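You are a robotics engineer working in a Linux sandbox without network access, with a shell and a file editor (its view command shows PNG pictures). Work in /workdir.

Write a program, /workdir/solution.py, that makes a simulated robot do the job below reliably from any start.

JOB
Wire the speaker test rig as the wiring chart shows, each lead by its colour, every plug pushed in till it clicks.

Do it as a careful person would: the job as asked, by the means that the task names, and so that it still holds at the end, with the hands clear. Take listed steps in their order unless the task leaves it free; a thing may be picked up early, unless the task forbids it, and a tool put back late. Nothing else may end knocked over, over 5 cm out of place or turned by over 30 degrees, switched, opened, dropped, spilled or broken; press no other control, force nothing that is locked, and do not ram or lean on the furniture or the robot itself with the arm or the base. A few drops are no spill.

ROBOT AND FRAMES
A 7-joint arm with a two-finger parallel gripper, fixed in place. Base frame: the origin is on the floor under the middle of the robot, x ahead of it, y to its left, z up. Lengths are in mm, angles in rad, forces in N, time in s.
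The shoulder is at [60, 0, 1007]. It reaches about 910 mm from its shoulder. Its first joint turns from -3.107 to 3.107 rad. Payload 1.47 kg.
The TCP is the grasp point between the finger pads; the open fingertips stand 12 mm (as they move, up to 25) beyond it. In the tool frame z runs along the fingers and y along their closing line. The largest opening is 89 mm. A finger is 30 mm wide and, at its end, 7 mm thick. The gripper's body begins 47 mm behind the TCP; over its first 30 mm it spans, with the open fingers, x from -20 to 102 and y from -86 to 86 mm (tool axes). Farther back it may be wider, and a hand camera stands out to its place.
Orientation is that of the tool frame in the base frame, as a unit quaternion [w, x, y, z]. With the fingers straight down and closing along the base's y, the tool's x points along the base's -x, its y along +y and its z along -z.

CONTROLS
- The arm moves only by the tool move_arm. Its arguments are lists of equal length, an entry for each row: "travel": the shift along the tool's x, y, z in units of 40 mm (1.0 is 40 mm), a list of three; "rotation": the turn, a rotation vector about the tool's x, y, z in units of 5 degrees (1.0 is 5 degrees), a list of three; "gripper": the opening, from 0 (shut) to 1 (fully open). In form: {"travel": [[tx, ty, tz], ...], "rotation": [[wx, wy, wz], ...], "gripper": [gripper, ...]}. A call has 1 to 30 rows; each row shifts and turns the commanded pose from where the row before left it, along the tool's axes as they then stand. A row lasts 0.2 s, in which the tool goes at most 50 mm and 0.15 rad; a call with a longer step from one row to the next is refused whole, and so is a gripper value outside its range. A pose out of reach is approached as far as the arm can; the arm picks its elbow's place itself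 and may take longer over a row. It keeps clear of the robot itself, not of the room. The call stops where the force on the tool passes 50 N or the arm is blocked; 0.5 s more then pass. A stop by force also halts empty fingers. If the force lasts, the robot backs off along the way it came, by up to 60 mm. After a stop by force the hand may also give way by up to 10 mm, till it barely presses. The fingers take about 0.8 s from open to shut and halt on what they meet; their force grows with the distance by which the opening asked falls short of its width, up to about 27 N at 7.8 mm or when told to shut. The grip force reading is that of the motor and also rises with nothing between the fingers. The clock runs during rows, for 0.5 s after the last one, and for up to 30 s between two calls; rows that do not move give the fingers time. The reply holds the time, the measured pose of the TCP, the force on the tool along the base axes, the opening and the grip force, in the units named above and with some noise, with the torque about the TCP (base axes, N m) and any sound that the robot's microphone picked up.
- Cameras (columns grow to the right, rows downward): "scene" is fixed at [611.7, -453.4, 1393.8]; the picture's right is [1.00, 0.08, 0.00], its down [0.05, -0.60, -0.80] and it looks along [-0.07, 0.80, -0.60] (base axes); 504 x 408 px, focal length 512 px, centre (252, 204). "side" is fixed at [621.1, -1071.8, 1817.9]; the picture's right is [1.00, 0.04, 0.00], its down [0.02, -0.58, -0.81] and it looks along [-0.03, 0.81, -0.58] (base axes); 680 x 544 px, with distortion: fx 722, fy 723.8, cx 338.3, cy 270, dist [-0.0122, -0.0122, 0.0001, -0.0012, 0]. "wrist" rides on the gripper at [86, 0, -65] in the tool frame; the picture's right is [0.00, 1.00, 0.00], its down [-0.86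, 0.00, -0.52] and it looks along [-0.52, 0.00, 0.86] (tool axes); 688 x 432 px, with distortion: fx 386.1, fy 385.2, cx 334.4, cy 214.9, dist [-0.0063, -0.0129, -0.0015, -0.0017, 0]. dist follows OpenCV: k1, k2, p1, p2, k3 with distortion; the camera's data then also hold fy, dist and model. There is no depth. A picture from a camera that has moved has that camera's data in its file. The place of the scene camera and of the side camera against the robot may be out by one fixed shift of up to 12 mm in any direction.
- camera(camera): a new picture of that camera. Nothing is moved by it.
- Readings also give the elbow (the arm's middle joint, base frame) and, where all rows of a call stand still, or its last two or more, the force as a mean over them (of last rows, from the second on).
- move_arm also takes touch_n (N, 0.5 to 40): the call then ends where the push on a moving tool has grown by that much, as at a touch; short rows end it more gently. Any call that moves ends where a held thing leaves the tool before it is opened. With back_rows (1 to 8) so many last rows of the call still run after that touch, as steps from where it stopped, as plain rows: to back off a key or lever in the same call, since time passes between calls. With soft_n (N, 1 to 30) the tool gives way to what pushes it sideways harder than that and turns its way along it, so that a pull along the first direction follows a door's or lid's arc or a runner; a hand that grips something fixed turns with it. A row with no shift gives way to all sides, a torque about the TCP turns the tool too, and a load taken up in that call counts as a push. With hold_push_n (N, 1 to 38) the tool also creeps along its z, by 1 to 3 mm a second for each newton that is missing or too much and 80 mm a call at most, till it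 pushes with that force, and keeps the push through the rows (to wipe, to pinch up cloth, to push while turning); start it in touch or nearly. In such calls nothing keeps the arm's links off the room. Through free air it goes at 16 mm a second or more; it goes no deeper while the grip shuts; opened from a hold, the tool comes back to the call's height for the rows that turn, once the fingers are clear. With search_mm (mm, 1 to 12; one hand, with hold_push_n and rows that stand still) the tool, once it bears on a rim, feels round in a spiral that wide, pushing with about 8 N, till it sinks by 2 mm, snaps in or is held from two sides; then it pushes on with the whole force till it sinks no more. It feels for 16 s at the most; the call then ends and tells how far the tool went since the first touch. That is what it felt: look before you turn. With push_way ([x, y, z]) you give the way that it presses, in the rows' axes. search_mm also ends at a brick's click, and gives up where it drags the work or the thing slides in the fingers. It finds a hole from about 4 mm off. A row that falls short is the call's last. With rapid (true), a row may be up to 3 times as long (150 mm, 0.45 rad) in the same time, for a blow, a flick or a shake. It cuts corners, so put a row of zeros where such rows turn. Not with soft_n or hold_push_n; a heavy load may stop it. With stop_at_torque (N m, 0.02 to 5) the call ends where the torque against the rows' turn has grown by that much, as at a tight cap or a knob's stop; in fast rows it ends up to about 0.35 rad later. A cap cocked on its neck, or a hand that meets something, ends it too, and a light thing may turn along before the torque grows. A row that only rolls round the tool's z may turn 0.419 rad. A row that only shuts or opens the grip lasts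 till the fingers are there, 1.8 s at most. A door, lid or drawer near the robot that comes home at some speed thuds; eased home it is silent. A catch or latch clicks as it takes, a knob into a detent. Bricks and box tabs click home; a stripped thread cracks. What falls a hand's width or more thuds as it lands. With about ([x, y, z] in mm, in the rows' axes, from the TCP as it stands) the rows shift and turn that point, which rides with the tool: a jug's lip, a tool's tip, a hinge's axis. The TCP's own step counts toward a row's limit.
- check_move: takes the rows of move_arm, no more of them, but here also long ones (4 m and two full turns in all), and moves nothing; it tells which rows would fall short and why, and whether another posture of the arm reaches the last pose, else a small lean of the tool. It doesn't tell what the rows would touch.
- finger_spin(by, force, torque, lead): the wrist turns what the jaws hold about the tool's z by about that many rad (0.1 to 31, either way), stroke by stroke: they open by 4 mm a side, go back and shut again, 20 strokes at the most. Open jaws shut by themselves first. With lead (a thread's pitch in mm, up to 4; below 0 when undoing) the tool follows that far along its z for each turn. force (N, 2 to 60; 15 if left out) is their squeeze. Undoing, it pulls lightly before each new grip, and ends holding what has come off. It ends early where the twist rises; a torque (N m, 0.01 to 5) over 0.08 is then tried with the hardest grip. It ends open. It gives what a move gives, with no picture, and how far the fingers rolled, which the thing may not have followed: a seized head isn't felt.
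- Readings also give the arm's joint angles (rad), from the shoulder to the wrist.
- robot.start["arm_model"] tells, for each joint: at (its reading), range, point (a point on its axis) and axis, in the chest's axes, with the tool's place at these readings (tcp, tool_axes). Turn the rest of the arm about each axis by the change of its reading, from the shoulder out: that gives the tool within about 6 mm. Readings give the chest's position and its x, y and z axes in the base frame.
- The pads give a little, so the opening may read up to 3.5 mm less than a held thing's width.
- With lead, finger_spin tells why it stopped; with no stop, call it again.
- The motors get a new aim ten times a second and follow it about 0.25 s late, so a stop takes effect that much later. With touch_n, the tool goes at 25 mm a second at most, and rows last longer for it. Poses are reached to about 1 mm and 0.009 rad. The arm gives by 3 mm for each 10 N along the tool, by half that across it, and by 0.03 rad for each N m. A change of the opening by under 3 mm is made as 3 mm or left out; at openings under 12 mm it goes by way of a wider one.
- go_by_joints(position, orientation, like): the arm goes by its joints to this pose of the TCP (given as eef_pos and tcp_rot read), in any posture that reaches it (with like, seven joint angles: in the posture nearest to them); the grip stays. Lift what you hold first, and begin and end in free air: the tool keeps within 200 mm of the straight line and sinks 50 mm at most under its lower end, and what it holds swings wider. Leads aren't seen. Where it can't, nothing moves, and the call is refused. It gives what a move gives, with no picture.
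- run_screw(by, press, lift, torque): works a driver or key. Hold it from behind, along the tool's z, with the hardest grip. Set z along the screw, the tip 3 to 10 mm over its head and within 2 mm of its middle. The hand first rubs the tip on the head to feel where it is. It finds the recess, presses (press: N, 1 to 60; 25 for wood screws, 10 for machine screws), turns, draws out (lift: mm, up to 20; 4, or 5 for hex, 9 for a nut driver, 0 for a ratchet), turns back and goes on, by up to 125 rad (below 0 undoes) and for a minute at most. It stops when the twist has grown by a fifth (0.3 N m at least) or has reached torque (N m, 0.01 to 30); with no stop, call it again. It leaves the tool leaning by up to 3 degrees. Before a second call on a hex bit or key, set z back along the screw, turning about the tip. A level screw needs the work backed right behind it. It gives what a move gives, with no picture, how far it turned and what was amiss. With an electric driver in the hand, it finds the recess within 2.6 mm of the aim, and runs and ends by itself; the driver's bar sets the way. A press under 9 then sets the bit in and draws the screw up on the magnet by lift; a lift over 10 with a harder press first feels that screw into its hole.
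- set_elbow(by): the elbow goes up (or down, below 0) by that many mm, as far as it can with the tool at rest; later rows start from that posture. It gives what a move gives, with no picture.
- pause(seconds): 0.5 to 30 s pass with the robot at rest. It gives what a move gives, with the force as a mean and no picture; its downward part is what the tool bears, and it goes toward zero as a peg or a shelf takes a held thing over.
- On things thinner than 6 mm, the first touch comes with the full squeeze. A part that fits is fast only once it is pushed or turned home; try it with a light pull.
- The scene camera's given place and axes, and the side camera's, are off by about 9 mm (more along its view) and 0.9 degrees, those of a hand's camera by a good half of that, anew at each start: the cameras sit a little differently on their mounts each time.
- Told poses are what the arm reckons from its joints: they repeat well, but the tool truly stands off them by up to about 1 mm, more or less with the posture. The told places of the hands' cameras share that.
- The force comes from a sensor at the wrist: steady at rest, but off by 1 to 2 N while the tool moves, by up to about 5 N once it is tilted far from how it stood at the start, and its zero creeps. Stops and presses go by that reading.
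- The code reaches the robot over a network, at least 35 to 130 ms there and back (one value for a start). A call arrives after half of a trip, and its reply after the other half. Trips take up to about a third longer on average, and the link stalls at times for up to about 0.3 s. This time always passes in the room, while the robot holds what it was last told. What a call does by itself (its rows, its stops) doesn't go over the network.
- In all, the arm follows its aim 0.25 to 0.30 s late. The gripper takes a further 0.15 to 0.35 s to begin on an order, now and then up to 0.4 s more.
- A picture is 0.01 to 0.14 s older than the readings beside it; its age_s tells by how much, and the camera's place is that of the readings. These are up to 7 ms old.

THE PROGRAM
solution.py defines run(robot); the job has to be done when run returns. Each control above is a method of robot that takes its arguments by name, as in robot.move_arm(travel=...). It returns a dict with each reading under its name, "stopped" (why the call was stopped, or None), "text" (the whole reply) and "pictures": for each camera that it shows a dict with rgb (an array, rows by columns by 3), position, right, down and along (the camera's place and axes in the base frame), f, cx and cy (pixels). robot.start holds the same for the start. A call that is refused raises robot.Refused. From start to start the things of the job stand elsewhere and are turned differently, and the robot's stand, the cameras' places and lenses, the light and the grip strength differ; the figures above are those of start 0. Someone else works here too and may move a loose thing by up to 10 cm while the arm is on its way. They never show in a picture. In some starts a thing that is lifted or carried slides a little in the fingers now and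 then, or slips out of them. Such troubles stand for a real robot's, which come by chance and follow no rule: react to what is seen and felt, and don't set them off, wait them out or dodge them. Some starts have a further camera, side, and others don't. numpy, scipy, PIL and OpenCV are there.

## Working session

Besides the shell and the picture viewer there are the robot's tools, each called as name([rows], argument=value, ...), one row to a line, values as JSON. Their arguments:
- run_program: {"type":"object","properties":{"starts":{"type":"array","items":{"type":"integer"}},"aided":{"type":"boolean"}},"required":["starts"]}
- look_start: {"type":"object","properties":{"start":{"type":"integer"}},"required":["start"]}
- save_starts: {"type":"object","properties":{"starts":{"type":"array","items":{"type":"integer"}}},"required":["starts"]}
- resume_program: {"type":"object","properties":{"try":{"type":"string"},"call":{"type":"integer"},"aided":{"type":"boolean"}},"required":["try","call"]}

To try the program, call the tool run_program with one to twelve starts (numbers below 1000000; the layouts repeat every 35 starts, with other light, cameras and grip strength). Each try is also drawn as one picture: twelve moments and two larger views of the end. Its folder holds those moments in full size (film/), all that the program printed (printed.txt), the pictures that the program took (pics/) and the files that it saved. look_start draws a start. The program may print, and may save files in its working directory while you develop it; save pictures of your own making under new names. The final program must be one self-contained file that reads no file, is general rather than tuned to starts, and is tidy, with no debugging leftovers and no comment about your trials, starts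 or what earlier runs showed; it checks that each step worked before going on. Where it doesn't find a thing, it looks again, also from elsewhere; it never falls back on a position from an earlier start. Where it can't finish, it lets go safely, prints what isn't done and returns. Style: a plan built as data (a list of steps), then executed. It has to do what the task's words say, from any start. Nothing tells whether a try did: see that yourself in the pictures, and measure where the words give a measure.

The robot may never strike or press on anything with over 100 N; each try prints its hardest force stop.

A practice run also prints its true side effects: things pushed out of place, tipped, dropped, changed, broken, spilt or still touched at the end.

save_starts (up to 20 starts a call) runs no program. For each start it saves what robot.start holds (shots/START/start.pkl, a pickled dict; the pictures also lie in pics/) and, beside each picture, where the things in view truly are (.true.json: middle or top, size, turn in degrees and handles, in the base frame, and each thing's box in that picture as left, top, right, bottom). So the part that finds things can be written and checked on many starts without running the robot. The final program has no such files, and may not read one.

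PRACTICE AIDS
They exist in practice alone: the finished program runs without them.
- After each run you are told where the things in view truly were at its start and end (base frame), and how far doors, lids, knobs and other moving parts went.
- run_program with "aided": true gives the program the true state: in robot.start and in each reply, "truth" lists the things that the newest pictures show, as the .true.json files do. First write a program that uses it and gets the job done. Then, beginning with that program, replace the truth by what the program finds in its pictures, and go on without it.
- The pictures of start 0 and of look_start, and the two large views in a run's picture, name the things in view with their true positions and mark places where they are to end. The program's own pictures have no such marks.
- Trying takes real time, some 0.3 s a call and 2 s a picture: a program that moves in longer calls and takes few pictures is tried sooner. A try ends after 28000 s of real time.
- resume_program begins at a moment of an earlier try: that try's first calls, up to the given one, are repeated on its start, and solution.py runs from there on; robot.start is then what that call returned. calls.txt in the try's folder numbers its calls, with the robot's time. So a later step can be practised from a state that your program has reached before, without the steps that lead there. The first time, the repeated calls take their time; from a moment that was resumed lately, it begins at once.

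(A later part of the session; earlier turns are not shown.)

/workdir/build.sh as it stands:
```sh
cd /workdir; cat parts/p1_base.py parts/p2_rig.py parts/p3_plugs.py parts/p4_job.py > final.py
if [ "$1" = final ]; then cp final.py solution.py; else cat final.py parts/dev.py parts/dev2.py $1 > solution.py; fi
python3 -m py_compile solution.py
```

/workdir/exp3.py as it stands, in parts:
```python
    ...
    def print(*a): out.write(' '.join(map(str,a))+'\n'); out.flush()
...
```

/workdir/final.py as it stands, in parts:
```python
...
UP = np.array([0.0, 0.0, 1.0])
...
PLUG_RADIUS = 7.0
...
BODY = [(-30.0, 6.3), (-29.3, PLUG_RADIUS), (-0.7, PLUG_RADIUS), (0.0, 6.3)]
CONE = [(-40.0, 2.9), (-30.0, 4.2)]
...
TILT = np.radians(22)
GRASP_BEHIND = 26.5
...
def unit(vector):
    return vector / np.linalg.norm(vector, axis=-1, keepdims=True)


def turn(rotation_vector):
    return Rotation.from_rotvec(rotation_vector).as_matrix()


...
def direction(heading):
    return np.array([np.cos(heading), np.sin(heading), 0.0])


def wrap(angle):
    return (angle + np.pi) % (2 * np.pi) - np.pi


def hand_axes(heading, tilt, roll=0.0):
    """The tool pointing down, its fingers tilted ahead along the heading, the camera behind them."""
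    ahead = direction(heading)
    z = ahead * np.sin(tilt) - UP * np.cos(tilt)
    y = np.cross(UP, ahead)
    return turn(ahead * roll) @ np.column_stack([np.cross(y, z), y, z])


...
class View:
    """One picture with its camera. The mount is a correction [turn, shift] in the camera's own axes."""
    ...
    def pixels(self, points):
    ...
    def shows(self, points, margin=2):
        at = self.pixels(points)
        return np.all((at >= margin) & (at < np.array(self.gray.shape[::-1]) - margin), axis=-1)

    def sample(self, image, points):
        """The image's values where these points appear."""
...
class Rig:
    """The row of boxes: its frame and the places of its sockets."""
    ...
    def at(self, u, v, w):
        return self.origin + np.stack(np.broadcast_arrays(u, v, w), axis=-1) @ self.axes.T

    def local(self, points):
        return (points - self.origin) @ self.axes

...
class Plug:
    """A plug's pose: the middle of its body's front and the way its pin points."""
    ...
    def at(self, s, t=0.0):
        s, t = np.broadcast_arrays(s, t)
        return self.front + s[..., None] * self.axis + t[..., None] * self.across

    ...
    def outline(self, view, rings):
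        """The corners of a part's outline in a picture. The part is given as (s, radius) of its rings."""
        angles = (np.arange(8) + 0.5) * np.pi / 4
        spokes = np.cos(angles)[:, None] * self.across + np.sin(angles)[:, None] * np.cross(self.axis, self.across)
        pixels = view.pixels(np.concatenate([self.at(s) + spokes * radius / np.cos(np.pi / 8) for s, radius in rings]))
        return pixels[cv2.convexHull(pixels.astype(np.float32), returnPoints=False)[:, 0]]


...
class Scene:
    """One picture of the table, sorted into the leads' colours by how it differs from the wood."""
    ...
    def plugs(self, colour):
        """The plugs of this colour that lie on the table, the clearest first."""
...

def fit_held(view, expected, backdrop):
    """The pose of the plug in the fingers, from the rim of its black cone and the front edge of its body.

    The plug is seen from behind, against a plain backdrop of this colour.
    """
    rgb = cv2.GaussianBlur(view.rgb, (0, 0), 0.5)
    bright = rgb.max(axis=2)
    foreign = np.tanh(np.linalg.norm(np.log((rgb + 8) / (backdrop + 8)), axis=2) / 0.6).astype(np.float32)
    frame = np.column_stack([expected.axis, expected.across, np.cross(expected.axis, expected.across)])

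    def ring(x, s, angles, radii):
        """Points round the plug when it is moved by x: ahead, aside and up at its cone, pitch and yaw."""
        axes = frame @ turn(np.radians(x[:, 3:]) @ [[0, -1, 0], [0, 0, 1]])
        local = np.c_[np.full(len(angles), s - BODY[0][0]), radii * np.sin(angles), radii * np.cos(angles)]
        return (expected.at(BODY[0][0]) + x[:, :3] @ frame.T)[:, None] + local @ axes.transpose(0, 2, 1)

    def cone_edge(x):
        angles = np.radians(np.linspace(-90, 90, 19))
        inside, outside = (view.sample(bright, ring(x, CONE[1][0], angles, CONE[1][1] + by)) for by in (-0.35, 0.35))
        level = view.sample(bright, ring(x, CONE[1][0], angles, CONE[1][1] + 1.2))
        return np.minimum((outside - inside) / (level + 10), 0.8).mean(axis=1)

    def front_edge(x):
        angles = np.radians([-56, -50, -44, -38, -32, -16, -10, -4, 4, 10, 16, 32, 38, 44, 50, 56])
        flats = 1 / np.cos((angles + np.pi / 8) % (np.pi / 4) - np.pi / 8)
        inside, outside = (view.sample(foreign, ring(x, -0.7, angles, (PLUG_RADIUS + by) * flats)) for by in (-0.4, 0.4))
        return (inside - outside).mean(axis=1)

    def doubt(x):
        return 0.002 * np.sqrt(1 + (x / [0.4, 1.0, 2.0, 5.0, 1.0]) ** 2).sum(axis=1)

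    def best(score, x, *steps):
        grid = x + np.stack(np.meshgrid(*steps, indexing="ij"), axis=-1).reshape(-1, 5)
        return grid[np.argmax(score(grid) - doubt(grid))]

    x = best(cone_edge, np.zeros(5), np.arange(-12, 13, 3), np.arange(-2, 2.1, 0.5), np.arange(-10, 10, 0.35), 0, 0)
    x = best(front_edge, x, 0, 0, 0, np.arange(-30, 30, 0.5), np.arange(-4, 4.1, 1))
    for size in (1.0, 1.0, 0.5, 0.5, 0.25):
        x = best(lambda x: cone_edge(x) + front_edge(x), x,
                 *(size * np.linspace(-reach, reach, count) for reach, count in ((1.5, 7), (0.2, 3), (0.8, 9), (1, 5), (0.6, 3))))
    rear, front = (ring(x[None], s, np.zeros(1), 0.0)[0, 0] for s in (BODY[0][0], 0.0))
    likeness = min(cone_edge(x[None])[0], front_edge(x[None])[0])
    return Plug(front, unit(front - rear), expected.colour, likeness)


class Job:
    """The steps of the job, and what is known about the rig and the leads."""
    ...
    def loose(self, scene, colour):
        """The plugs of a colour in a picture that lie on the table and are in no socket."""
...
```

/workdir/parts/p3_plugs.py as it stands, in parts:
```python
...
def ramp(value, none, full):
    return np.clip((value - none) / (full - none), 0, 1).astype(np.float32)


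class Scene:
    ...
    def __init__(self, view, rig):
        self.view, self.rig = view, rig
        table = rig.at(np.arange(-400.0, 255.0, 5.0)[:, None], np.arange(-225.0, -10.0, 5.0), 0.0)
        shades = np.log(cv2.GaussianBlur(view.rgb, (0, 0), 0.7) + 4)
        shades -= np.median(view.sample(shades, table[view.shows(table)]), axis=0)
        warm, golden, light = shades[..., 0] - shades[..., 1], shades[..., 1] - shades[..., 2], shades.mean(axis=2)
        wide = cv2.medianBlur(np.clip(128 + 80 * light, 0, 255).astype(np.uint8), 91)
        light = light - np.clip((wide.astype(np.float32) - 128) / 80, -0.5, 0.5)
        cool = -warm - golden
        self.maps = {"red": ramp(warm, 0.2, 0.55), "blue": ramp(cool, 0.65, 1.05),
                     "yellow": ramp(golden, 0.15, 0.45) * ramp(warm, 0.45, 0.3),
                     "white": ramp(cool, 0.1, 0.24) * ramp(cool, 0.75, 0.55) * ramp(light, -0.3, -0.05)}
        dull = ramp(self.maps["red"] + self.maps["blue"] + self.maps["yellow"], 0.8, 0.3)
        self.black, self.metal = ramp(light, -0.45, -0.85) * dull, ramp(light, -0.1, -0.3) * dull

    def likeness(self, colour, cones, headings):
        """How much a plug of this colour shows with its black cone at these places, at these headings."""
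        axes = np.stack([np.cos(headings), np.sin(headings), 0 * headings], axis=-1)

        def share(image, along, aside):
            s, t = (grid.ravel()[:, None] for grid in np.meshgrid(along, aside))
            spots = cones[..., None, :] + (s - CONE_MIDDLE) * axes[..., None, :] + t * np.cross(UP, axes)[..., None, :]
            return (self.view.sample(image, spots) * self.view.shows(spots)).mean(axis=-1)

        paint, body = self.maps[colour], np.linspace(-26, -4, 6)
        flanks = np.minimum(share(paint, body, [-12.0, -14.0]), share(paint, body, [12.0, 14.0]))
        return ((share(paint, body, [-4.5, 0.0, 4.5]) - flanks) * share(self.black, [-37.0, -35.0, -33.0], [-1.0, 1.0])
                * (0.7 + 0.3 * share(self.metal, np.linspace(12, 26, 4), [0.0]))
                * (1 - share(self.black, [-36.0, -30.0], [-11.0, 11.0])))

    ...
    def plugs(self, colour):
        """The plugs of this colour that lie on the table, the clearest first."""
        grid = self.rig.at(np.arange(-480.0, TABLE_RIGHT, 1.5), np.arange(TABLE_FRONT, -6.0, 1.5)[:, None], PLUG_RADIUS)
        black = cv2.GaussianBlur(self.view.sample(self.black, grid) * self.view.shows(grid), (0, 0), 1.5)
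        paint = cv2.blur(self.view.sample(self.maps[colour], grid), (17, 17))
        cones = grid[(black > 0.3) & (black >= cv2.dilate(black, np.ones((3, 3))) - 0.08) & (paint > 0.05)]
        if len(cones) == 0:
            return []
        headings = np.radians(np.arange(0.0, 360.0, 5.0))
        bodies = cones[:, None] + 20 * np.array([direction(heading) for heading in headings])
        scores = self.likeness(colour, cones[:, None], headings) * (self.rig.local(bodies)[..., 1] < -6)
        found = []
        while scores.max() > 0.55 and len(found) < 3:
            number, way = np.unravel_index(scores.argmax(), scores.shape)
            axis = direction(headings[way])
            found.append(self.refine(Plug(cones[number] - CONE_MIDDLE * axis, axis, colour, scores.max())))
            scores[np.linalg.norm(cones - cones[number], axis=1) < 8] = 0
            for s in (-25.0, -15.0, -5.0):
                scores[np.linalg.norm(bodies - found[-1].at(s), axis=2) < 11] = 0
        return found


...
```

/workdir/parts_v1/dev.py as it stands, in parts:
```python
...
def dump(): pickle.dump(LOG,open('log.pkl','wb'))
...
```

```bash
cd /workdir && grep -vE 'held|took|False .*\[.{1,12}\]$' runs/017_start16/log.txt | cut -c1-150; echo; tail -n 16 runs/017_start22/log.txt | cut -c1-150; python3 t11.py 016_start5 >/dev/null; python3 - <<'E'
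import cv2
a=cv2.imread('/workdir/tmp/a.png'); cv2.imwrite('/workdir/tmp/b.png',cv2.resize(a[:,1200:],None,fx=1.3,fy=1.3))
E
```

```text
calibrated 0.17 [665.8 219.4 740.2] 45.1 [ -0.6  -0.1   0.1   0.2  -0.9 -11.5]
park white -1 -240 call 36 t 38.0
  found (54,-50,7 h-11 p0)1.00 (106,-61,7 h-11 p0)1.00 | true (53,-51,7 h-11 p-0) (106,-62,7 h-11 p-0)
plug_in blue -1 6 140 call 62 t 86.0
  found (159,-64,7 h11 p0)1.00 (211,-53,7 h12 p0)0.97 | true (158,-63,7 h12 p-0) (210,-52,7 h12 p-0)
  pushed False [104.4 -39.8  57. ] gave [0.1 0.3] [4, 5, 4, 4, 4, 5, 6, 9]
push_from_behind [739.9 145.5 773.5] call 98 t 145.6
  pushed True [104.3 -52.4  50.3] gave [-0.4  1. ] [0, 0, 3, 8, 16, 22, 27, 30, 33, 14]
plug_in blue 0 4 call 117 t 174.9
  found (19,-62,7 h25 p0)0.99 | true (17,-61,7 h24 p-0)
push_from_behind [665.9 219.4 773.3] call 138 t 203.9
  pushed True [ -0.5 -52.3  49.9] gave [-0.3  1.1] [0, 1, 8, 6, 12, 19, 21, 27, 13]
plug_in red 0 5 70 call 155 t 229.1
  found (-56,-44,7 h-16 p0)1.00 (-6,-58,7 h-14 p0)0.99 | true (-57,-44,7 h-16 p-0) (-6,-58,7 h-14 p-0)
  pushed False [ 40.8 -39.5  55.8] gave [-0.1  0.2] [5, 6, 4, 4, 5, 6, 8]
push_from_behind [694.9 190.4 773. ] call 188 t 284.2
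  pushed True [ 40.9 -52.9  48.3] gave [0.1 0.2] [0, 0, 0, 2, 9, 17, 23, 28, 12]
plug_in red 0 7 call 205 t 310.3
  found (165,-89,7 h-52 p0)1.00 | true (165,-89,7 h-52 p-0)
  TROUBLE in take the red plug is no longer there
  TROUBLE in plug_in the red plug is no longer there
recover call 211 t 315.4
plug_in red 0 7 call 213 t 317.5
  found (167,-89,7 h-53 p0)1.00 | true (165,-89,7 h-52 p-0)
  pushed False [196.  -38.1  55.9] gave [ 0.  -0.1] [4, 5, 3, 4, 3, 5, 6, 8]
push_from_behind [804.9  80.6 773.3] call 239 t 353.4
  pushed True [196.6 -52.5  48.8] gave [0.2 0.1] [0, 0, 3, 8, 15, 20, 26, 29, 32, 15]
plug_in yellow -1 3 call 258 t 381.8
  found (-157,-109,7 h-15 p0)1.00 (-105,-122,7 h-15 p0)1.00 | true (-157,-109,7 h-15 p-0) (-105,-123,7 h-15 p-0)
push_from_behind [636.7 248.5 773.4] call 279 t 411.4
  pushed True [-42.2 -52.9  50.9] gave [-1.6  1.9] [1, 9, 15, 24, 27, 30, 33, 36, 14, 14]
plug_in yellow 0 2 call 298 t 439.4
  found (-161,-97,7 h55 p0)1.00 | true (-162,-98,7 h55 p-0)
  pushed False [-98.4 -41.   55.2] gave [-0.1  0. ] [6, 5, 5, 5, 6, 10]
push_from_behind [596.1 289.  773.4] call 324 t 475.1
  pushed True [-98.9 -52.8  49.1] gave [-0.8  0.4] [0, 0, 0, 4, 11, 18, 26, 30, 16, 17]
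plug_in white -1 1 call 342 t 502.0
  found (-340,-85,7 h30 p0)1.00 (-240,-66,7 h1 p0)0.93 | true (-341,-85,7 h30 p-0) (-240,-67,7 h3 p-8)
  pushed False [-141.   -45.    54.3] gave [-0.6 -0.4] [2, 1, 0, 0, 0, 3, 4, 6, 7]
push_from_behind [566.4 318.7 773.2] call 373 t 543.7
  pushed True [-141.3  -53.1   49.1] gave [-0.5  1.4] [2, 8, 13, 11, 19, 26, 31, 34, 36, 18]
plug_in white 0 0 call 392 t 572.3
  found (-281,-99,7 h60 p0)1.00 | true (-282,-99,7 h61 p-0)
  pushed False [-211.5  -38.6   55.9] gave [ 0.1 -0.3] [2, 4, 4, 4, 4, 4, 6, 8]
push_from_behind [516.1 368.8 773.3] call 420 t 610.8
  pushed True [-211.9  -51.7   49. ] gave [-1.2  0.3] [0, 0, 2, 10, 17, 25, 33, 35, 37, 16]
end; filled {6: 'blue', 4: 'blue', 5: 'red', 7: 'red', 3: 'yellow', 2: 'yellow', 1: 'white', 0: 'white'} calls 440

  took at [-146.5  -89.4   27.9] 14.0 27.6 side 1 skew 0
  held tip-nom [ 0.1  0.5 -1.8] p2 tip-true [ 1.  -1.7 -1.7] dp-1.5 sock [-0.4 -0.   0. ]
  pushed False [-98.4 -45.5  54.5] gave [ 0.3 -0.1] [4, 5, 7]
push_from_behind [524.6 430.  774. ] call 335 t 516.1
  pushed False [-99.  -68.6  48. ] gave [-0.3 -0.9] [0, 0, 6, 15, 23, 31, 33, 37, 39, 42]
  TROUBLE in plug_in the yellow plug did not click in amplifier OUT
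recover call 353 t 543.4
plug_in yellow 0 2 call 355 t 545.5
  found (-103,8,7 h1 p0)1.00 | true
  TROUBLE in plug_in the yellow plug is out of reach
recover call 363 t 554.0
plug_in yellow 0 2 call 365 t 557.3
  found (-103,8,7 h1 p0)1.00 | true
  TROUBLE in plug_in the yellow plug is out of reach
recover call 369 t 560.1
end; filled {6: 'blue', 4: 'blue', 5: 'red', 7: 'red', 3: 'yellow'} calls 372
```

View /workdir/tmp/b.png

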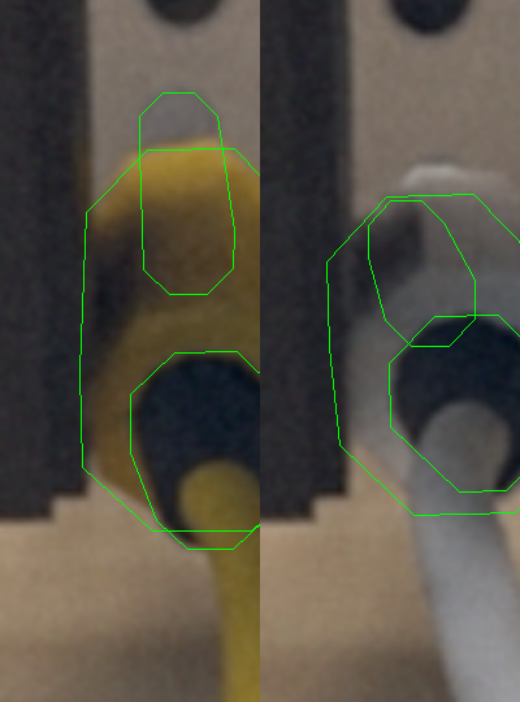

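```bash
cd /workdir && cat > t12.py <<'E'
import sys,pickle,cv2,numpy as np,glob,time
exec(open('final.py').read())
np.set_printoptions(suppress=True,precision=1,linewidth=200)
run=glob.glob('runs/%s*'%sys.argv[1])[0]; col=sys.argv[2]
L=[l for l in pickle.load(open(run+'/log.pkl','rb')) if l['tag']=='look' and str(l['call']) in sys.argv[3:]]
T=[]
for l in L:
    v=View(l['pic'],l['mount']); rig=Rig(*l['rig']); s=Scene(v,rig); P=s.plugs(col)
    print(l['call'],[(rig.local(p.front),round(np.degrees(p.heading-rig.heading)),round(p.likeness,2)) for p in P])
    i=np.asarray(l['pic']['rgb'])[:,:,::-1].copy()
    for p in P: cv2.polylines(i,[np.round(p.outline(v,BODY)).astype(np.int32)],True,(0,255,0),1)
    m=(np.dstack([s.metal,s.black,s.maps[col]])*255).astype(np.uint8)
    T.append(np.hstack([i[::-1,::-1],m[::-1,::-1]]))
cv2.imwrite('tmp/a.png',np.vstack(T))
E
python3 - <<'E'
import pickle
print([(l['call'],l['who']) for l in pickle.load(open('/workdir/runs/017_start16/log.pkl','rb')) if l['tag']=='look' and 205<l['call']<225])
E
python3 t12.py 017_start16 red 211
```

```text
[(208, 'survey'), (211, 'take'), (215, 'survey'), (218, 'take')]
211 []
```

View /workdir/tmp/a.png

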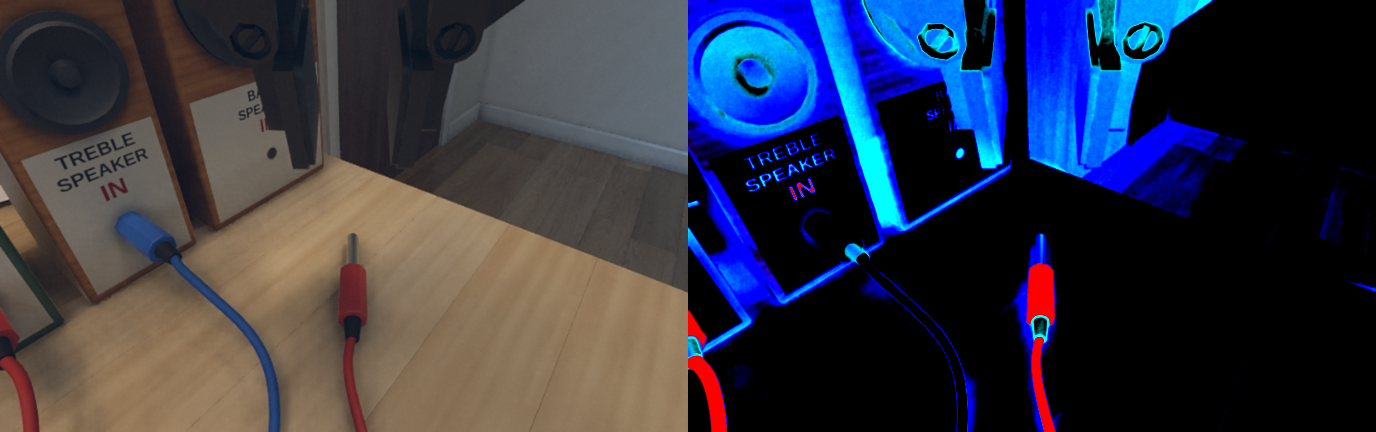

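```bash
cd /workdir && cat > ev.py <<'E'
import sys,pickle,cv2,numpy as np,glob,time
from multiprocessing import Pool
exec(open('final.py').read())
cv2.setNumThreads(1)
np.set_printoptions(suppress=True,precision=1,linewidth=200)
def tplug(t):
    y,p=np.radians(t['yaw']+90),np.radians(t.get('tilt',90)); ax=direction(y)*np.sin(p)-UP*np.cos(p)
    return Plug(np.array(t['centre'])+5*ax,ax,t['name'].split()[0])
def one(run):
    R=[]
    for l in pickle.load(open(run+'/log.pkl','rb')):
        if l['tag']!='look' or l['who'] not in('survey','take','look_down') or not l['truth']: continue
        v=View(l['pic'],l['mount']); rig=Rig(*l['rig']); s=Scene(v,rig); T=[tplug(t) for t in l['truth'] if t['name'].endswith(' plug')]
        j=Job.__new__(Job); j.rig=rig; j.filled=l['filled']
        for c in s.maps:
            P=j.loose(s,c); used=set()
            for t in T:
                if t.colour!=c or t.front[2]>762: continue
                k=[i for i,p in enumerate(P) if np.linalg.norm(p.at(-15)-t.at(-15))<10 and p.axis@t.axis>0.9]; used|=set(k)
                if not v.shows(t.at(np.array([-42,30.])),6).all(): continue
                px=v.pixels(t.at(np.array([-42,0.])))
                if (px[:,1]>250).any() and (abs(px[:,0]-v.centre[0])<120).any(): continue
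                p=P[k[0]] if k else None
                R.append((run[5:],l['call'],l['who'],c,'hit' if k else 'miss',p.likeness if k else 0,*(((p.at(-15)-t.at(-15))@t.axis,(p.at(-15)-t.at(-15))@t.across,np.degrees(wrap(p.heading-t.heading))) if k else (0,0,0)),rig.local(t.front)))
            R+=[(run[5:],l['call'],l['who'],c,'false',p.likeness,0,0,0,rig.local(p.front)) for i,p in enumerate(P) if i not in used]
    return R
if __name__=='__main__':
    runs=[r for a in sys.argv[1:] for r in sorted(glob.glob('runs/%s*'%a))]
    R=sum(Pool(2).map(one,runs),[])
    for c in ('red','blue','yellow','white'):
        H=np.array([r[5:9] for r in R if r[3]==c and r[4]=='hit'])
        print(c,len(H),'lik pct1,5,20 %.2f %.2f %.2f'%tuple(np.percentile(H[:,0],[1,5,20])),'mean',H[:,1:].mean(0),'sd',H[:,1:].std(0),'max',abs(H[:,1:]).max(0),'miss',sum(r[3]==c and r[4]=='miss' for r in R),'false',sum(r[3]==c and r[4]=='false' for r in R))
    B=[r for r in R if r[4]=='miss' or (r[4]=='false' and r[5]>0.7) or (r[4]=='hit' and r[5]<0.75)]
    for r in B[:22]: print(*r[:5],'%.2f'%r[5],r[9])
E
time python3 ev.py 015 016 017
```

```text
red 107 lik pct1,5,20 0.75 0.86 0.97 mean [-0.7 -0.6  0. ] sd [0.8 1.3 0.6] max [2.6 5.5 3.5] miss 1 false 2
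blue 73 lik pct1,5,20 0.69 0.82 0.93 mean [-1.2  0.4 -0.1] sd [1.  1.3 0.8] max [3.5 4.1 4.6] miss 0 false 0
yellow 106 lik pct1,5,20 0.92 0.96 1.00 mean [-0.5 -0.5  0.3] sd [0.8 1.2 0.6] max [2.6 4.2 2.9] miss 1 false 7
white 137 lik pct1,5,20 0.58 0.61 0.78 mean [ 0.9  0.4 -0.8] sd [1.8 1.2 2.8] max [ 8.   5.6 14. ] miss 1 false 3
015_start0 69 take blue hit 0.72 [217.4 -65.7   7.5]
015_start0 134 survey white hit 0.71 [-239.8  -67.6    7.8]
015_start0 232 survey white hit 0.74 [-239.8  -67.6    7.8]
015_start10 145 take white hit 0.72 [-244.7  -66.5    7.1]
015_start10 176 survey white hit 0.63 [-244.7  -66.5    7.1]
015_start10 290 take white hit 0.63 [-339.   -89.3    7.5]
015_start10 290 take white hit 0.55 [-244.7  -66.5    7.1]
016_start10 275 take white hit 0.66 [-245.8  -66.8    7.2]
016_start10 321 take white hit 0.73 [-245.8  -66.8    7.2]
016_start4 103 take white hit 0.65 [-246.8  -65.9    7.5]
016_start4 129 survey white hit 0.60 [-246.8  -65.9    7.5]
016_start4 203 take white hit 0.73 [-246.8  -65.9    7.5]
016_start4 229 survey white hit 0.59 [-246.8  -65.9    7.5]
016_start5 108 take red hit 0.75 [-106.9  -43.2    7.2]
016_start5 108 take yellow miss 0.00 [-199.8  -68.8    7.2]
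016_start5 108 take yellow false 0.83 [-221.2  -70.7    7. ]
016_start5 138 survey white hit 0.74 [-240.5  -65.1    7.5]
016_start5 245 survey white hit 0.63 [-238.7  -64.4    7.6]
016_start8 115 take white miss 0.00 [-255.5  -66.9    6.6]
016_start8 236 take white hit 0.63 [-255.5  -66.9    6.6]
016_start8 268 survey white hit 0.74 [-255.5  -66.9    6.6]
017_start16 70 take blue hit 0.64 [210.1 -52.1   6.8]
real	1m17.525s
user	2m29.080s
sys	0m2.184s
```

```bash
cd /workdir && cat > t13.py <<'E'
import sys,pickle,cv2,numpy as np,glob
exec(open('final.py').read())
np.set_printoptions(suppress=True,precision=2,linewidth=200)
def tplug(t):
    y,p=np.radians(t['yaw']+90),np.radians(t.get('tilt',90)); ax=direction(y)*np.sin(p)-UP*np.cos(p)
    return Plug(np.array(t['centre'])+5*ax,ax,t['name'].split()[0])
T=[]
for a in sys.argv[1:]:
    run,call,col,u=a.split(':')
    l=[l for l in pickle.load(open(glob.glob('runs/%s*'%run)[0]+'/log.pkl','rb')) if l['tag']=='look' and l['call']==int(call)][0]
    v=View(l['pic'],l['mount']); rig=Rig(*l['rig']); s=Scene(v,rig)
    t=min([tplug(t) for t in l['truth'] if t['name']==col+' plug'],key=lambda p:abs(rig.local(p.front)[0]-float(u)))
    g=t.at(np.arange(45,-60,-0.33)[:,None],np.arange(35,-35,-0.33))
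    i=v.sample(v.rgb,g)[:,:,::-1]; m=v.sample(np.dstack([s.metal,s.black,s.maps[col]]),g)*255
    T.append(np.vstack([i,m]).astype(np.uint8))
cv2.imwrite('tmp/a.png',np.hstack(T))
E
python3 t13.py 016_start8:115:white:-255 016_start4:229:white:-246 016_start5:245:white:-238 015_start10:290:white:-339 017_start16:70:blue:210 016_start5:108:yellow:-200 016_start5:108:red:-107
```

```text
(no output)
```

View /workdir/tmp/a.png

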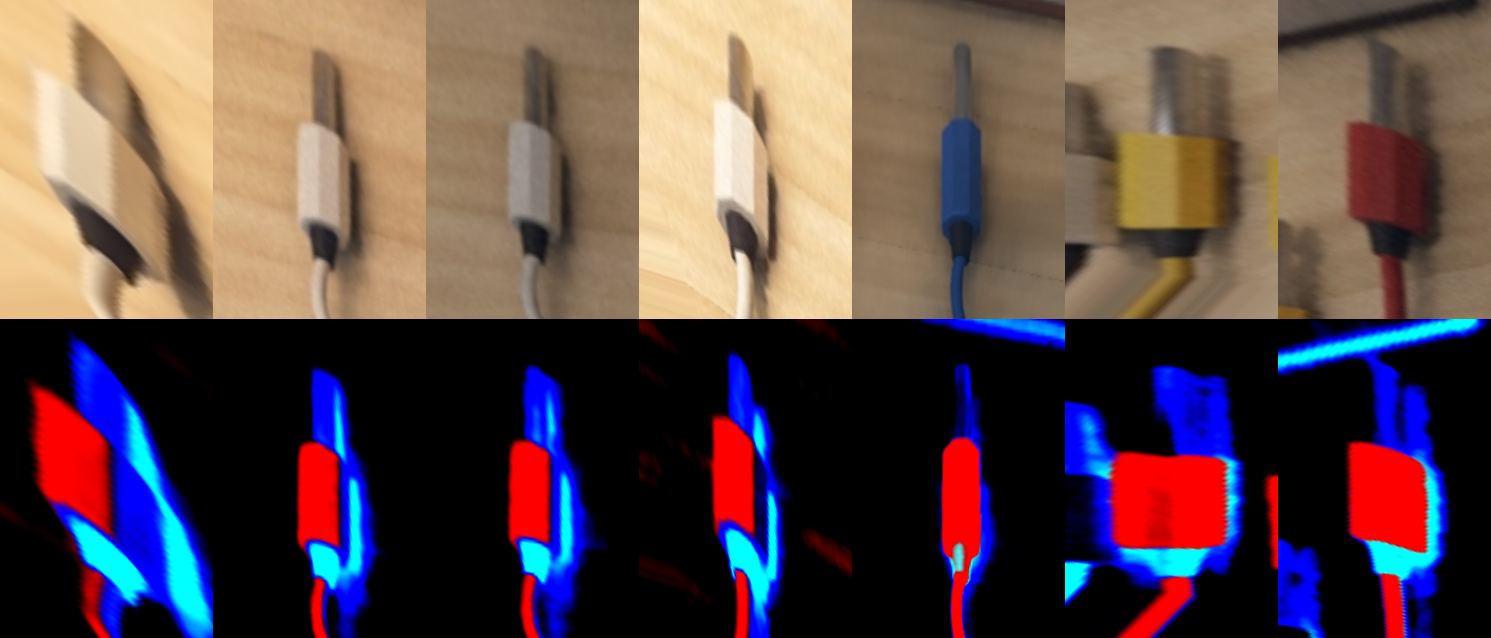

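```bash
cd /workdir && cat > t14.py <<'E'
import sys,pickle,cv2,numpy as np,glob
exec(open('final.py').read())
np.set_printoptions(suppress=True,precision=2,linewidth=200)
def tplug(t):
    y,p=np.radians(t['yaw']+90),np.radians(t.get('tilt',90)); ax=direction(y)*np.sin(p)-UP*np.cos(p)
    return Plug(np.array(t['centre'])+5*ax,ax,t['name'].split()[0])
from collections import defaultdict
D=defaultdict(list)
for run in [r for a in sys.argv[1:] for r in sorted(glob.glob('runs/%s*'%a))]:
    for l in pickle.load(open(run+'/log.pkl','rb')):
        if l['tag']!='look' or l['who'] not in('survey','take') or not l['truth']: continue
        view=View(l['pic'],l['mount']); rig=Rig(*l['rig'])
        table = rig.at(np.arange(-400.0, 255.0, 5.0)[:, None], np.arange(-225.0, -10.0, 5.0), 0.0)
        shades = np.log(cv2.GaussianBlur(view.rgb, (0, 0), 0.7) + 4)
        shades -= np.median(view.sample(shades, table[view.shows(table)]), axis=0)
        wide = cv2.medianBlur(np.clip(128 + 80 * shades.mean(2), 0, 255).astype(np.uint8), 91)
        shades-=np.clip((wide.astype(np.float32) - 128) / 80, -0.5, 0.5)[...,None]
        for t in [tplug(t) for t in l['truth'] if t['name'].endswith(' plug')]:
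            if t.front[2]>762 or not view.shows(t.at(np.array([-42,30.])),16).all() or unit(t.front-view.place)[2]>-0.55: continue
            px=view.pixels(t.at(np.array([-42,0.])))
            if (px[:,1]>250).any() and (abs(px[:,0]-view.centre[0])<120).any(): continue
            c=view.sample(shades,t.at(np.linspace(-37,-32,5)[:,None],np.linspace(-2,2,5))).reshape(-1,3); D['cone'].append(c[np.argsort(c.sum(1))[:10]].mean(0))
            D[t.colour]+=list(view.sample(shades,t.at(np.array([-22,-10.])[:,None],np.array([-3,3.]))).reshape(-1,3))
            c=view.sample(shades,t.at(np.linspace(-25,-5,5)[:,None],np.array([-13,-11.5,-10,10,11.5,13]))).reshape(-1,3); D['shadow'].append(c[np.argsort(c.sum(1))[2]])
for k,v in D.items():
    v=np.array(v); print(k,len(v),*[n+str(np.percentile(x,[2,10,50,90,98])) for n,x in (('R',v[:,0]),('B',v[:,2]),('cool',v[:,2]-v[:,0]))])
E
python3 t14.py 015 016 017
```

```text
cone 384 R[-1.69 -1.58 -1.43 -1.29 -1.21] B[-1.22 -1.07 -0.87 -0.72 -0.64] cool[0.25 0.38 0.52 0.78 0.86]
white 468 R[-0.16 -0.05  0.03  0.11  0.15] B[0.09 0.19 0.36 0.45 0.5 ] cool[0.19 0.23 0.31 0.37 0.43]
shadow 384 R[-1.17 -0.88 -0.25 -0.08 -0.01] B[-1.07 -0.89 -0.24 -0.1  -0.03] cool[-0.29 -0.09 -0.01  0.15  0.38]
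yellow 384 R[-0.08 -0.02  0.07  0.18  0.25] B[-1.06 -0.99 -0.76 -0.5  -0.41] cool[-1.06 -1.   -0.83 -0.66 -0.48]
blue 268 R[-1.36 -1.28 -1.1  -0.91 -0.72] B[0.03 0.11 0.31 0.4  0.48] cool[1.07 1.23 1.41 1.51 1.57]
red 416 R[-0.25 -0.2  -0.08  0.07  0.16] B[-0.88 -0.81 -0.64 -0.47 -0.37] cool[-0.73 -0.68 -0.57 -0.46 -0.33]
```

```bash
cd /workdir && python3 - <<'E'
p=open('parts/p3_plugs.py').read()
a=p.index("        warm, golden, light = shades"); b=p.index("    def likeness(")
p=p[:a]+'''        wide = cv2.medianBlur(np.clip(128 + 80 * shades.mean(axis=2), 0, 255).astype(np.uint8), 91)
        red, green, blue = shades.transpose(2, 0, 1) - np.clip((wide.astype(np.float32) - 128) / 80, -0.5, 0.5)
        warm, cool, light = red - green, blue - red, (red + green + blue) / 3
        self.maps = {"red": ramp(warm, 0.2, 0.55), "blue": ramp(cool, 0.65, 1.05) * ramp(blue, -0.55, -0.2),
                     "yellow": ramp(green - blue, 0.15, 0.45) * ramp(warm, 0.45, 0.3),
                     "white": ramp(cool, 0.08, 0.21) * ramp(cool, 0.75, 0.55) * ramp(light, -0.3, -0.05)}
        dull = ramp(self.maps["red"] + self.maps["blue"] + self.maps["yellow"], 0.8, 0.3)
        self.black, self.metal = ramp(red, -0.55, -1.05) * ramp(blue, -0.1, -0.5), ramp(light, -0.1, -0.3) * dull

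'''+p[b:]
p=p.replace("""        cones = grid[(black > 0.3) & (black >= cv2.dilate(black, np.ones((3, 3))) - 0.08) & (paint > 0.05)]
""","""        steep = unit(grid - self.view.place)[..., 2] < -0.5
        cones = grid[(black > 0.3) & (black >= cv2.dilate(black, np.ones((3, 3))) - 0.08) & (paint > 0.05) & steep]
""")
open('parts/p3_plugs.py','w').write(p)
e=open('ev.py').read()
e=e.replace("if not v.shows(t.at(np.array([-42,30.])),6).all(): continue","if not v.shows(t.at(np.array([-42,30.])),6).all() or unit(t.at(-35)-v.place)[2]>-0.52: continue")
open('ev.py','w').write(e)
E
sh build.sh; python3 ev.py 015 016 017
```

```text
red 106 lik pct1,5,20 0.79 0.96 1.00 mean [-0.6 -0.5  0.1] sd [0.8 1.2 0.6] max [2.6 3.5 2.6] miss 0 false 0
blue 73 lik pct1,5,20 0.81 0.87 0.96 mean [-0.7  0.3 -0.2] sd [1.  1.2 0.9] max [2.8 4.1 5.5] miss 0 false 0
yellow 101 lik pct1,5,20 0.95 0.98 1.00 mean [-0.4 -0.3  0.3] sd [0.8 1.1 0.5] max [2.  2.8 2.5] miss 0 false 5
white 126 lik pct1,5,20 0.66 0.71 0.85 mean [ 0.9  0.4 -0.8] sd [1.6 1.  2.6] max [ 5.2  3.4 13.7] miss 0 false 0
015_start0 69 take blue hit 0.74 [217.4 -65.7   7.5]
015_start10 176 survey white hit 0.69 [-244.7  -66.5    7.1]
015_start10 290 take white hit 0.66 [-244.7  -66.5    7.1]
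016_start10 275 take white hit 0.74 [-245.8  -66.8    7.2]
016_start4 129 survey white hit 0.66 [-246.8  -65.9    7.5]
016_start4 203 take white hit 0.74 [-246.8  -65.9    7.5]
016_start4 229 survey white hit 0.71 [-246.8  -65.9    7.5]
016_start5 245 survey white hit 0.70 [-238.7  -64.4    7.6]
017_start16 158 survey white hit 0.70 [-240.3  -67.1    7.1]
017_start16 266 take white hit 0.63 [-240.3  -67.1    7.1]
017_start16 301 survey white hit 0.72 [-240.3  -67.1    7.1]
017_start22 164 survey white hit 0.72 [-246.6  -65.8    6.4]
017_start22 357 survey yellow false 0.82 [-93.7   9.2   7. ]
017_start22 359 survey yellow false 0.82 [-84.3   7.6   7. ]
017_start22 363 survey yellow false 1.00 [-103.3    7.6    7. ]
017_start22 367 survey yellow false 0.84 [-98.7   9.4   7. ]
017_start22 369 survey yellow false 1.00 [-103.     7.9    7. ]
```

```bash
cd /workdir && cat > evh.py <<'E'
import sys,pickle,cv2,numpy as np,glob,time,os
exec(open('final.py').read())
np.set_printoptions(suppress=True,precision=1,linewidth=200)
def tplug(t):
    y,p=np.radians(t['yaw']+90),np.radians(t.get('tilt',90)); ax=direction(y)*np.sin(p)-UP*np.cos(p)
    return Plug(np.array(t['centre'])+5*ax,ax,t['name'].split()[0])
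R=[];T=[]
for run in [r for a in sys.argv[1:] for r in sorted(glob.glob('runs/%s*'%a))]:
    if not os.path.exists(run+'/held.pkl'):
        pickle.dump([l for l in pickle.load(open(run+'/log.pkl','rb')) if l['tag']=='look' and l['who']=='see_held' and l['truth']],open(run+'/held.pkl','wb'))
    E=[]
    for l in pickle.load(open(run+'/held.pkl','rb')):
        v=View(l['pic'],l['mount']); c=l['held'][2]; rig=Rig(*l['rig'])
        H=hand_axes(0,TILT); f=np.array([GRASP_BEHIND,0,-21.8])@H; a=np.array([1.,0,0])@H
        nom=Plug(l['place']+l['axes']@f,l['axes']@a,c)
        t=min([tplug(t) for t in l['truth'] if t['name'].endswith(' plug')],key=lambda p:np.linalg.norm(p.front-nom.front))
        k=np.argmin(np.linalg.norm(rig.sockets-nom.front,axis=1))
        ang=np.linspace(0,6.28,24)[:,None]; back=np.median(v.sample(v.rgb,rig.sockets[k]+6.5*(np.cos(ang)*UP+np.sin(ang)*rig.right)),axis=0)
        p=fit_held(v,nom,back)
        i=cv2.resize(np.asarray(l['pic']['rgb'])[:,:,::-1],None,fx=3,fy=3,interpolation=cv2.INTER_CUBIC)
        i=np.clip(255*(i/255.)**0.8,0,255).astype(np.uint8)
        for part in (BODY,CONE): cv2.polylines(i,[np.round((p.outline(v,part)+.5)*3-.5).astype(np.int32)],True,(0,255,0),1)
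        x=int(v.pixels(nom.front)[0]); i=i[3*250:3*385,3*(x-30):3*(x+30)][::-1,::-1]
        E.append([run[5:],l['call'],c,p.likeness,np.r_[(p.at(30)-t.at(30))@rig.axes,np.degrees(p.axis[2]-t.axis[2])],i])
    if E:
        m=np.median([e[4] for e in E],axis=0)
        for e in E: e.append(e[4]-m)
    R+=E
for c in ('red','blue','yellow','white'):
    A=np.array([r[4] for r in R if r[2]==c]); B=np.array([r[6] for r in R if r[2]==c]); print(c,len(A),'mean',A.mean(0),'sd(in run)',B.std(0),'max',abs(B).max(0),'lik min %.2f'%min(r[3] for r in R if r[2]==c))
R.sort(key=lambda r:-np.abs(r[6]*[1,0.3,1,0.6]).max())
for r in R[:8]: print(r[0],r[1],r[2],'%.2f'%r[3],r[6])
cv2.imwrite('tmp/a.png',np.hstack([r[5] for r in R[:8]]))
E
python3 evh.py 015 016 017
python3 - <<'E'
p=open('/workdir/parts/p3_plugs.py').read()
a=p.index("def fit_held(")
p=p[:a]+'''def fit_held(view, expected, backdrop):
    """The pose of the plug in the fingers, from the rim of its black cone and the front edge of its body.

    The plug is seen from behind, against a plain backdrop of this colour.
    """
    rgb = cv2.GaussianBlur(view.rgb, (0, 0), 0.5)
    bright = rgb.max(axis=2)
    tint = np.log((rgb + 8) / (backdrop + 8))
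    shade = tint.mean(axis=2)
    foreign = np.tanh(np.hypot(4 * np.linalg.norm(tint - shade[..., None], axis=2), 1.5 * shade)).astype(np.float32)
    frame = np.column_stack([expected.axis, expected.across, np.cross(expected.axis, expected.across)])

    def ring(x, s, angles, radii):
        """Points round the plug when it is moved by x: ahead, aside and up at its cone, pitch and yaw."""
        axes = frame @ turn(np.radians(x[:, 3:]) @ [[0, -1, 0], [0, 0, 1]])
        local = np.c_[np.full(len(angles), s - BODY[0][0]), radii * np.sin(angles), radii * np.cos(angles)]
        return (expected.at(BODY[0][0]) + x[:, :3] @ frame.T)[:, None] + local @ axes.transpose(0, 2, 1)

    def cone_edge(x):
        angles = np.radians(np.linspace(-90, 90, 19))
        inside, outside, level = (view.sample(bright, ring(x, CONE[1][0], angles, CONE[1][1] + by)) for by in (-0.35, 0.35, 1.2))
        return np.minimum((outside - inside) / (level + 10), 0.8).mean(axis=1)

    def front_edge(x):
        angles = np.radians([-56, -50, -44, -38, -32, -16, -10, -4, 4, 10, 16, 32, 38, 44, 50, 56])
        flats = 1 / np.cos((angles + np.pi / 8) % (np.pi / 4) - np.pi / 8)
        inside, outside, beyond = (ring(x, BODY[2][0], angles, (PLUG_RADIUS + by) * flats) for by in (-0.4, 0.4, 1.3))
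        step = np.linalg.norm(view.sample(rgb, inside) - view.sample(rgb, outside), axis=2) / np.linalg.norm(backdrop)
        return (np.sqrt(step + 0.01) * (1 - view.sample(foreign, beyond))).mean(axis=1)

    def doubt(x):
        return 0.002 * np.sqrt(1 + (x / [0.4, 1.0, 2.0, 5.0, 0.3]) ** 2).sum(axis=1)

    def best(score, x, *steps):
        grid = x + np.stack(np.meshgrid(*steps, indexing="ij"), axis=-1).reshape(-1, 5)
        return grid[np.argmax(score(grid) - doubt(grid))]

    x = best(cone_edge, np.zeros(5), np.arange(-12, 13, 3), np.arange(-3, 3.1, 0.5), np.arange(-10, 10, 0.35), 0, 0)
    x = best(front_edge, x, 0, 0, 0, np.arange(-30, 30, 0.5), [-1, 0, 1])
    for size in (1.0, 1.0, 0.5, 0.5, 0.25):
        x = best(lambda x: cone_edge(x) + front_edge(x), x,
                 *(size * np.linspace(-reach, reach, count) for reach, count in ((1.5, 7), (0.2, 3), (0.8, 9), (1, 5), (0.4, 3))))
    rear, front = (ring(x[None], s, np.zeros(1), 0.0)[0, 0] for s in (BODY[0][0], 0.0))
    return Plug(front, unit(front - rear), expected.colour, min(cone_edge(x[None])[0], front_edge(x[None])[0]))
'''
open('/workdir/parts/p3_plugs.py','w').write(p)
E
sh build.sh; python3 evh.py 015 016 017
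```

```text
red 17 mean [-0.5 -0.6 -1.5 -0.6] sd(in run) [0.3 1.  0.6 0.4] max [1.1 2.3 1.7 0.7] lik min 0.24
blue 18 mean [-0.2 -0.8 -1.5 -0.4] sd(in run) [0.3 1.1 0.4 0.4] max [0.7 3.2 1.2 0.7] lik min 0.21
yellow 16 mean [ 0.1 -0.2 -1.8 -0.8] sd(in run) [0.4 0.8 0.4 0.3] max [1.3 1.6 1.1 1. ] lik min 0.23
white 19 mean [-0.1  2.5 -3.1 -0.8] sd(in run) [1.1 1.1 2.9 2.9] max [ 3.3  4.4 12.9 12. ] lik min 0.23
016_start5 292 white 0.29 [  2.8   0.2 -12.9 -12. ]
016_start5 290 white 0.25 [-3.3  1.3 -3.7 -3.1]
016_start10 198 red 0.39 [-0.3 -0.2  1.7  0.7]
016_start10 200 red 0.40 [0.  0.1 1.5 0.5]
015_start10 393 white 0.44 [-0.5  4.4 -0.7  0.2]
016_start8 285 yellow 0.29 [ 1.3  1.6 -0.4  0. ]
016_start8 325 white 0.37 [ 0.1  4.3 -0.7  0.3]
017_start16 133 blue 0.21 [ 0.  -1.5  1.2  0. ]
red 17 mean [-0.5 -0.5 -1.7 -0.7] sd(in run) [0.3 0.7 0.6 0.3] max [0.9 2.4 1.1 1.2] lik min 0.24
blue 18 mean [-0.3 -0.2 -1.7 -0.4] sd(in run) [0.4 1.2 0.4 0.4] max [1.  2.6 0.8 1.1] lik min 0.21
yellow 16 mean [ 0.1  0.1 -1.3 -0.1] sd(in run) [0.3 0.7 0.3 0.2] max [0.9 2.1 0.9 0.5] lik min 0.31
white 19 mean [-0.2  1.9 -0.3  1.7] sd(in run) [0.6 1.4 6.7 6.2] max [ 1.6  3.9 29.8 28.1] lik min 0.33
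016_start5 290 white 0.34 [ 1.6 -1.1 29.8 28.1]
017_start16 361 white 0.33 [-1.   3.9 -0.3  0.7]
016_start10 198 red 0.34 [-0.1  0.   1.1  0.1]
017_start16 359 white 0.41 [-1.   3.3 -0.5  0.8]
015_start10 158 blue 0.29 [-1.  -0.1 -0.  -0.1]
015_start10 427 white 0.46 [ 1.   1.8 -0.1  0.5]
016_start8 285 yellow 0.40 [ 0.9  2.1 -0.1  0.5]
015_start10 393 white 0.46 [-0.2  3.1  0.   0.2]
```

View /workdir/tmp/a.png

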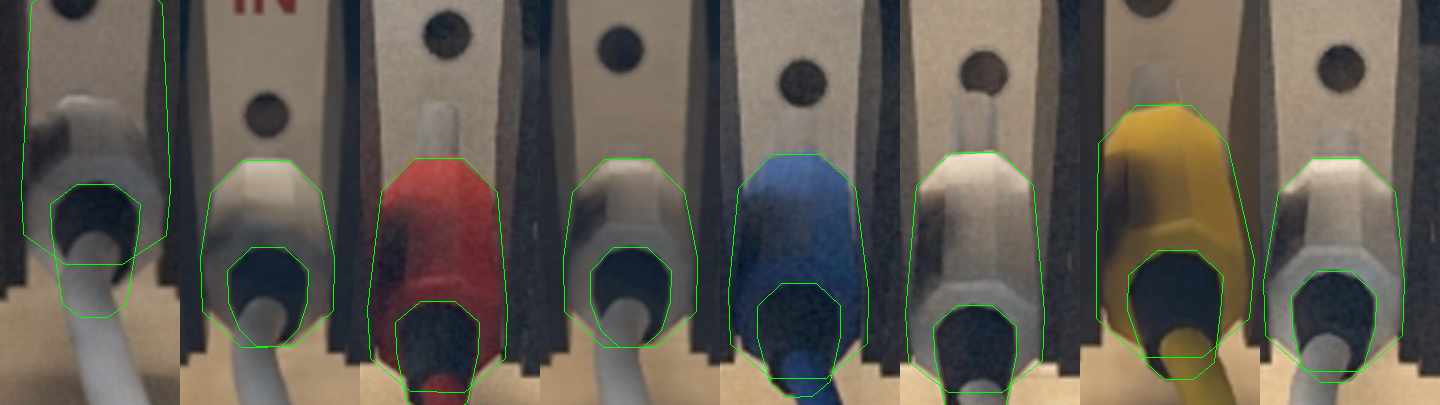

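```bash
cd /workdir && python3 - <<'E'
p=open('/workdir/parts/p3_plugs.py').read()
p=p.replace("return (np.sqrt(step + 0.01) * (1 - view.sample(foreign, beyond))).mean(axis=1)","return np.exp(np.log(step + 0.01).mean(axis=1) / 2) * (1 - view.sample(foreign, beyond).mean(axis=1))")
p=p.replace("np.arange(-30, 30, 0.5), [-1, 0, 1])","np.arange(-24, 24, 0.5), [-1, 0, 1])")
open('/workdir/parts/p3_plugs.py','w').write(p)
E
sh build.sh; python3 evh.py 015 016 017
```

```text
red 17 mean [-0.5 -0.6 -1.7 -0.8] sd(in run) [0.4 0.8 0.5 0.3] max [1.2 2.2 1.1 1.2] lik min 0.24
blue 18 mean [-0.2 -0.  -1.7 -0.3] sd(in run) [0.3 1.1 0.4 0.3] max [0.7 2.6 0.8 0.7] lik min 0.21
yellow 16 mean [ 0.   0.2 -1.4 -0.2] sd(in run) [0.3 0.9 0.3 0.2] max [0.8 1.7 0.9 0.5] lik min 0.30
white 19 mean [-0.3  2.  -2.   0.1] sd(in run) [0.5 1.3 0.6 0.6] max [1.2 3.9 2.2 1.8] lik min 0.27
016_start5 290 white 0.27 [ 0.   1.  -2.2 -1.8]
015_start10 254 red 0.34 [-1.2 -1.8 -0.4 -1.1]
017_start16 359 white 0.37 [-1.2  3.6 -0.5  0.9]
017_start16 361 white 0.33 [-1.1  3.9 -0.3  0.7]
015_start10 427 white 0.46 [ 1.1  2.1 -0.3  0.3]
016_start10 198 red 0.34 [-0.2  0.   1.1  0.1]
015_start10 393 white 0.46 [-0.2  3.1  0.   0.1]
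016_start10 200 red 0.33 [ 0.  -0.   0.9 -0.2]
```

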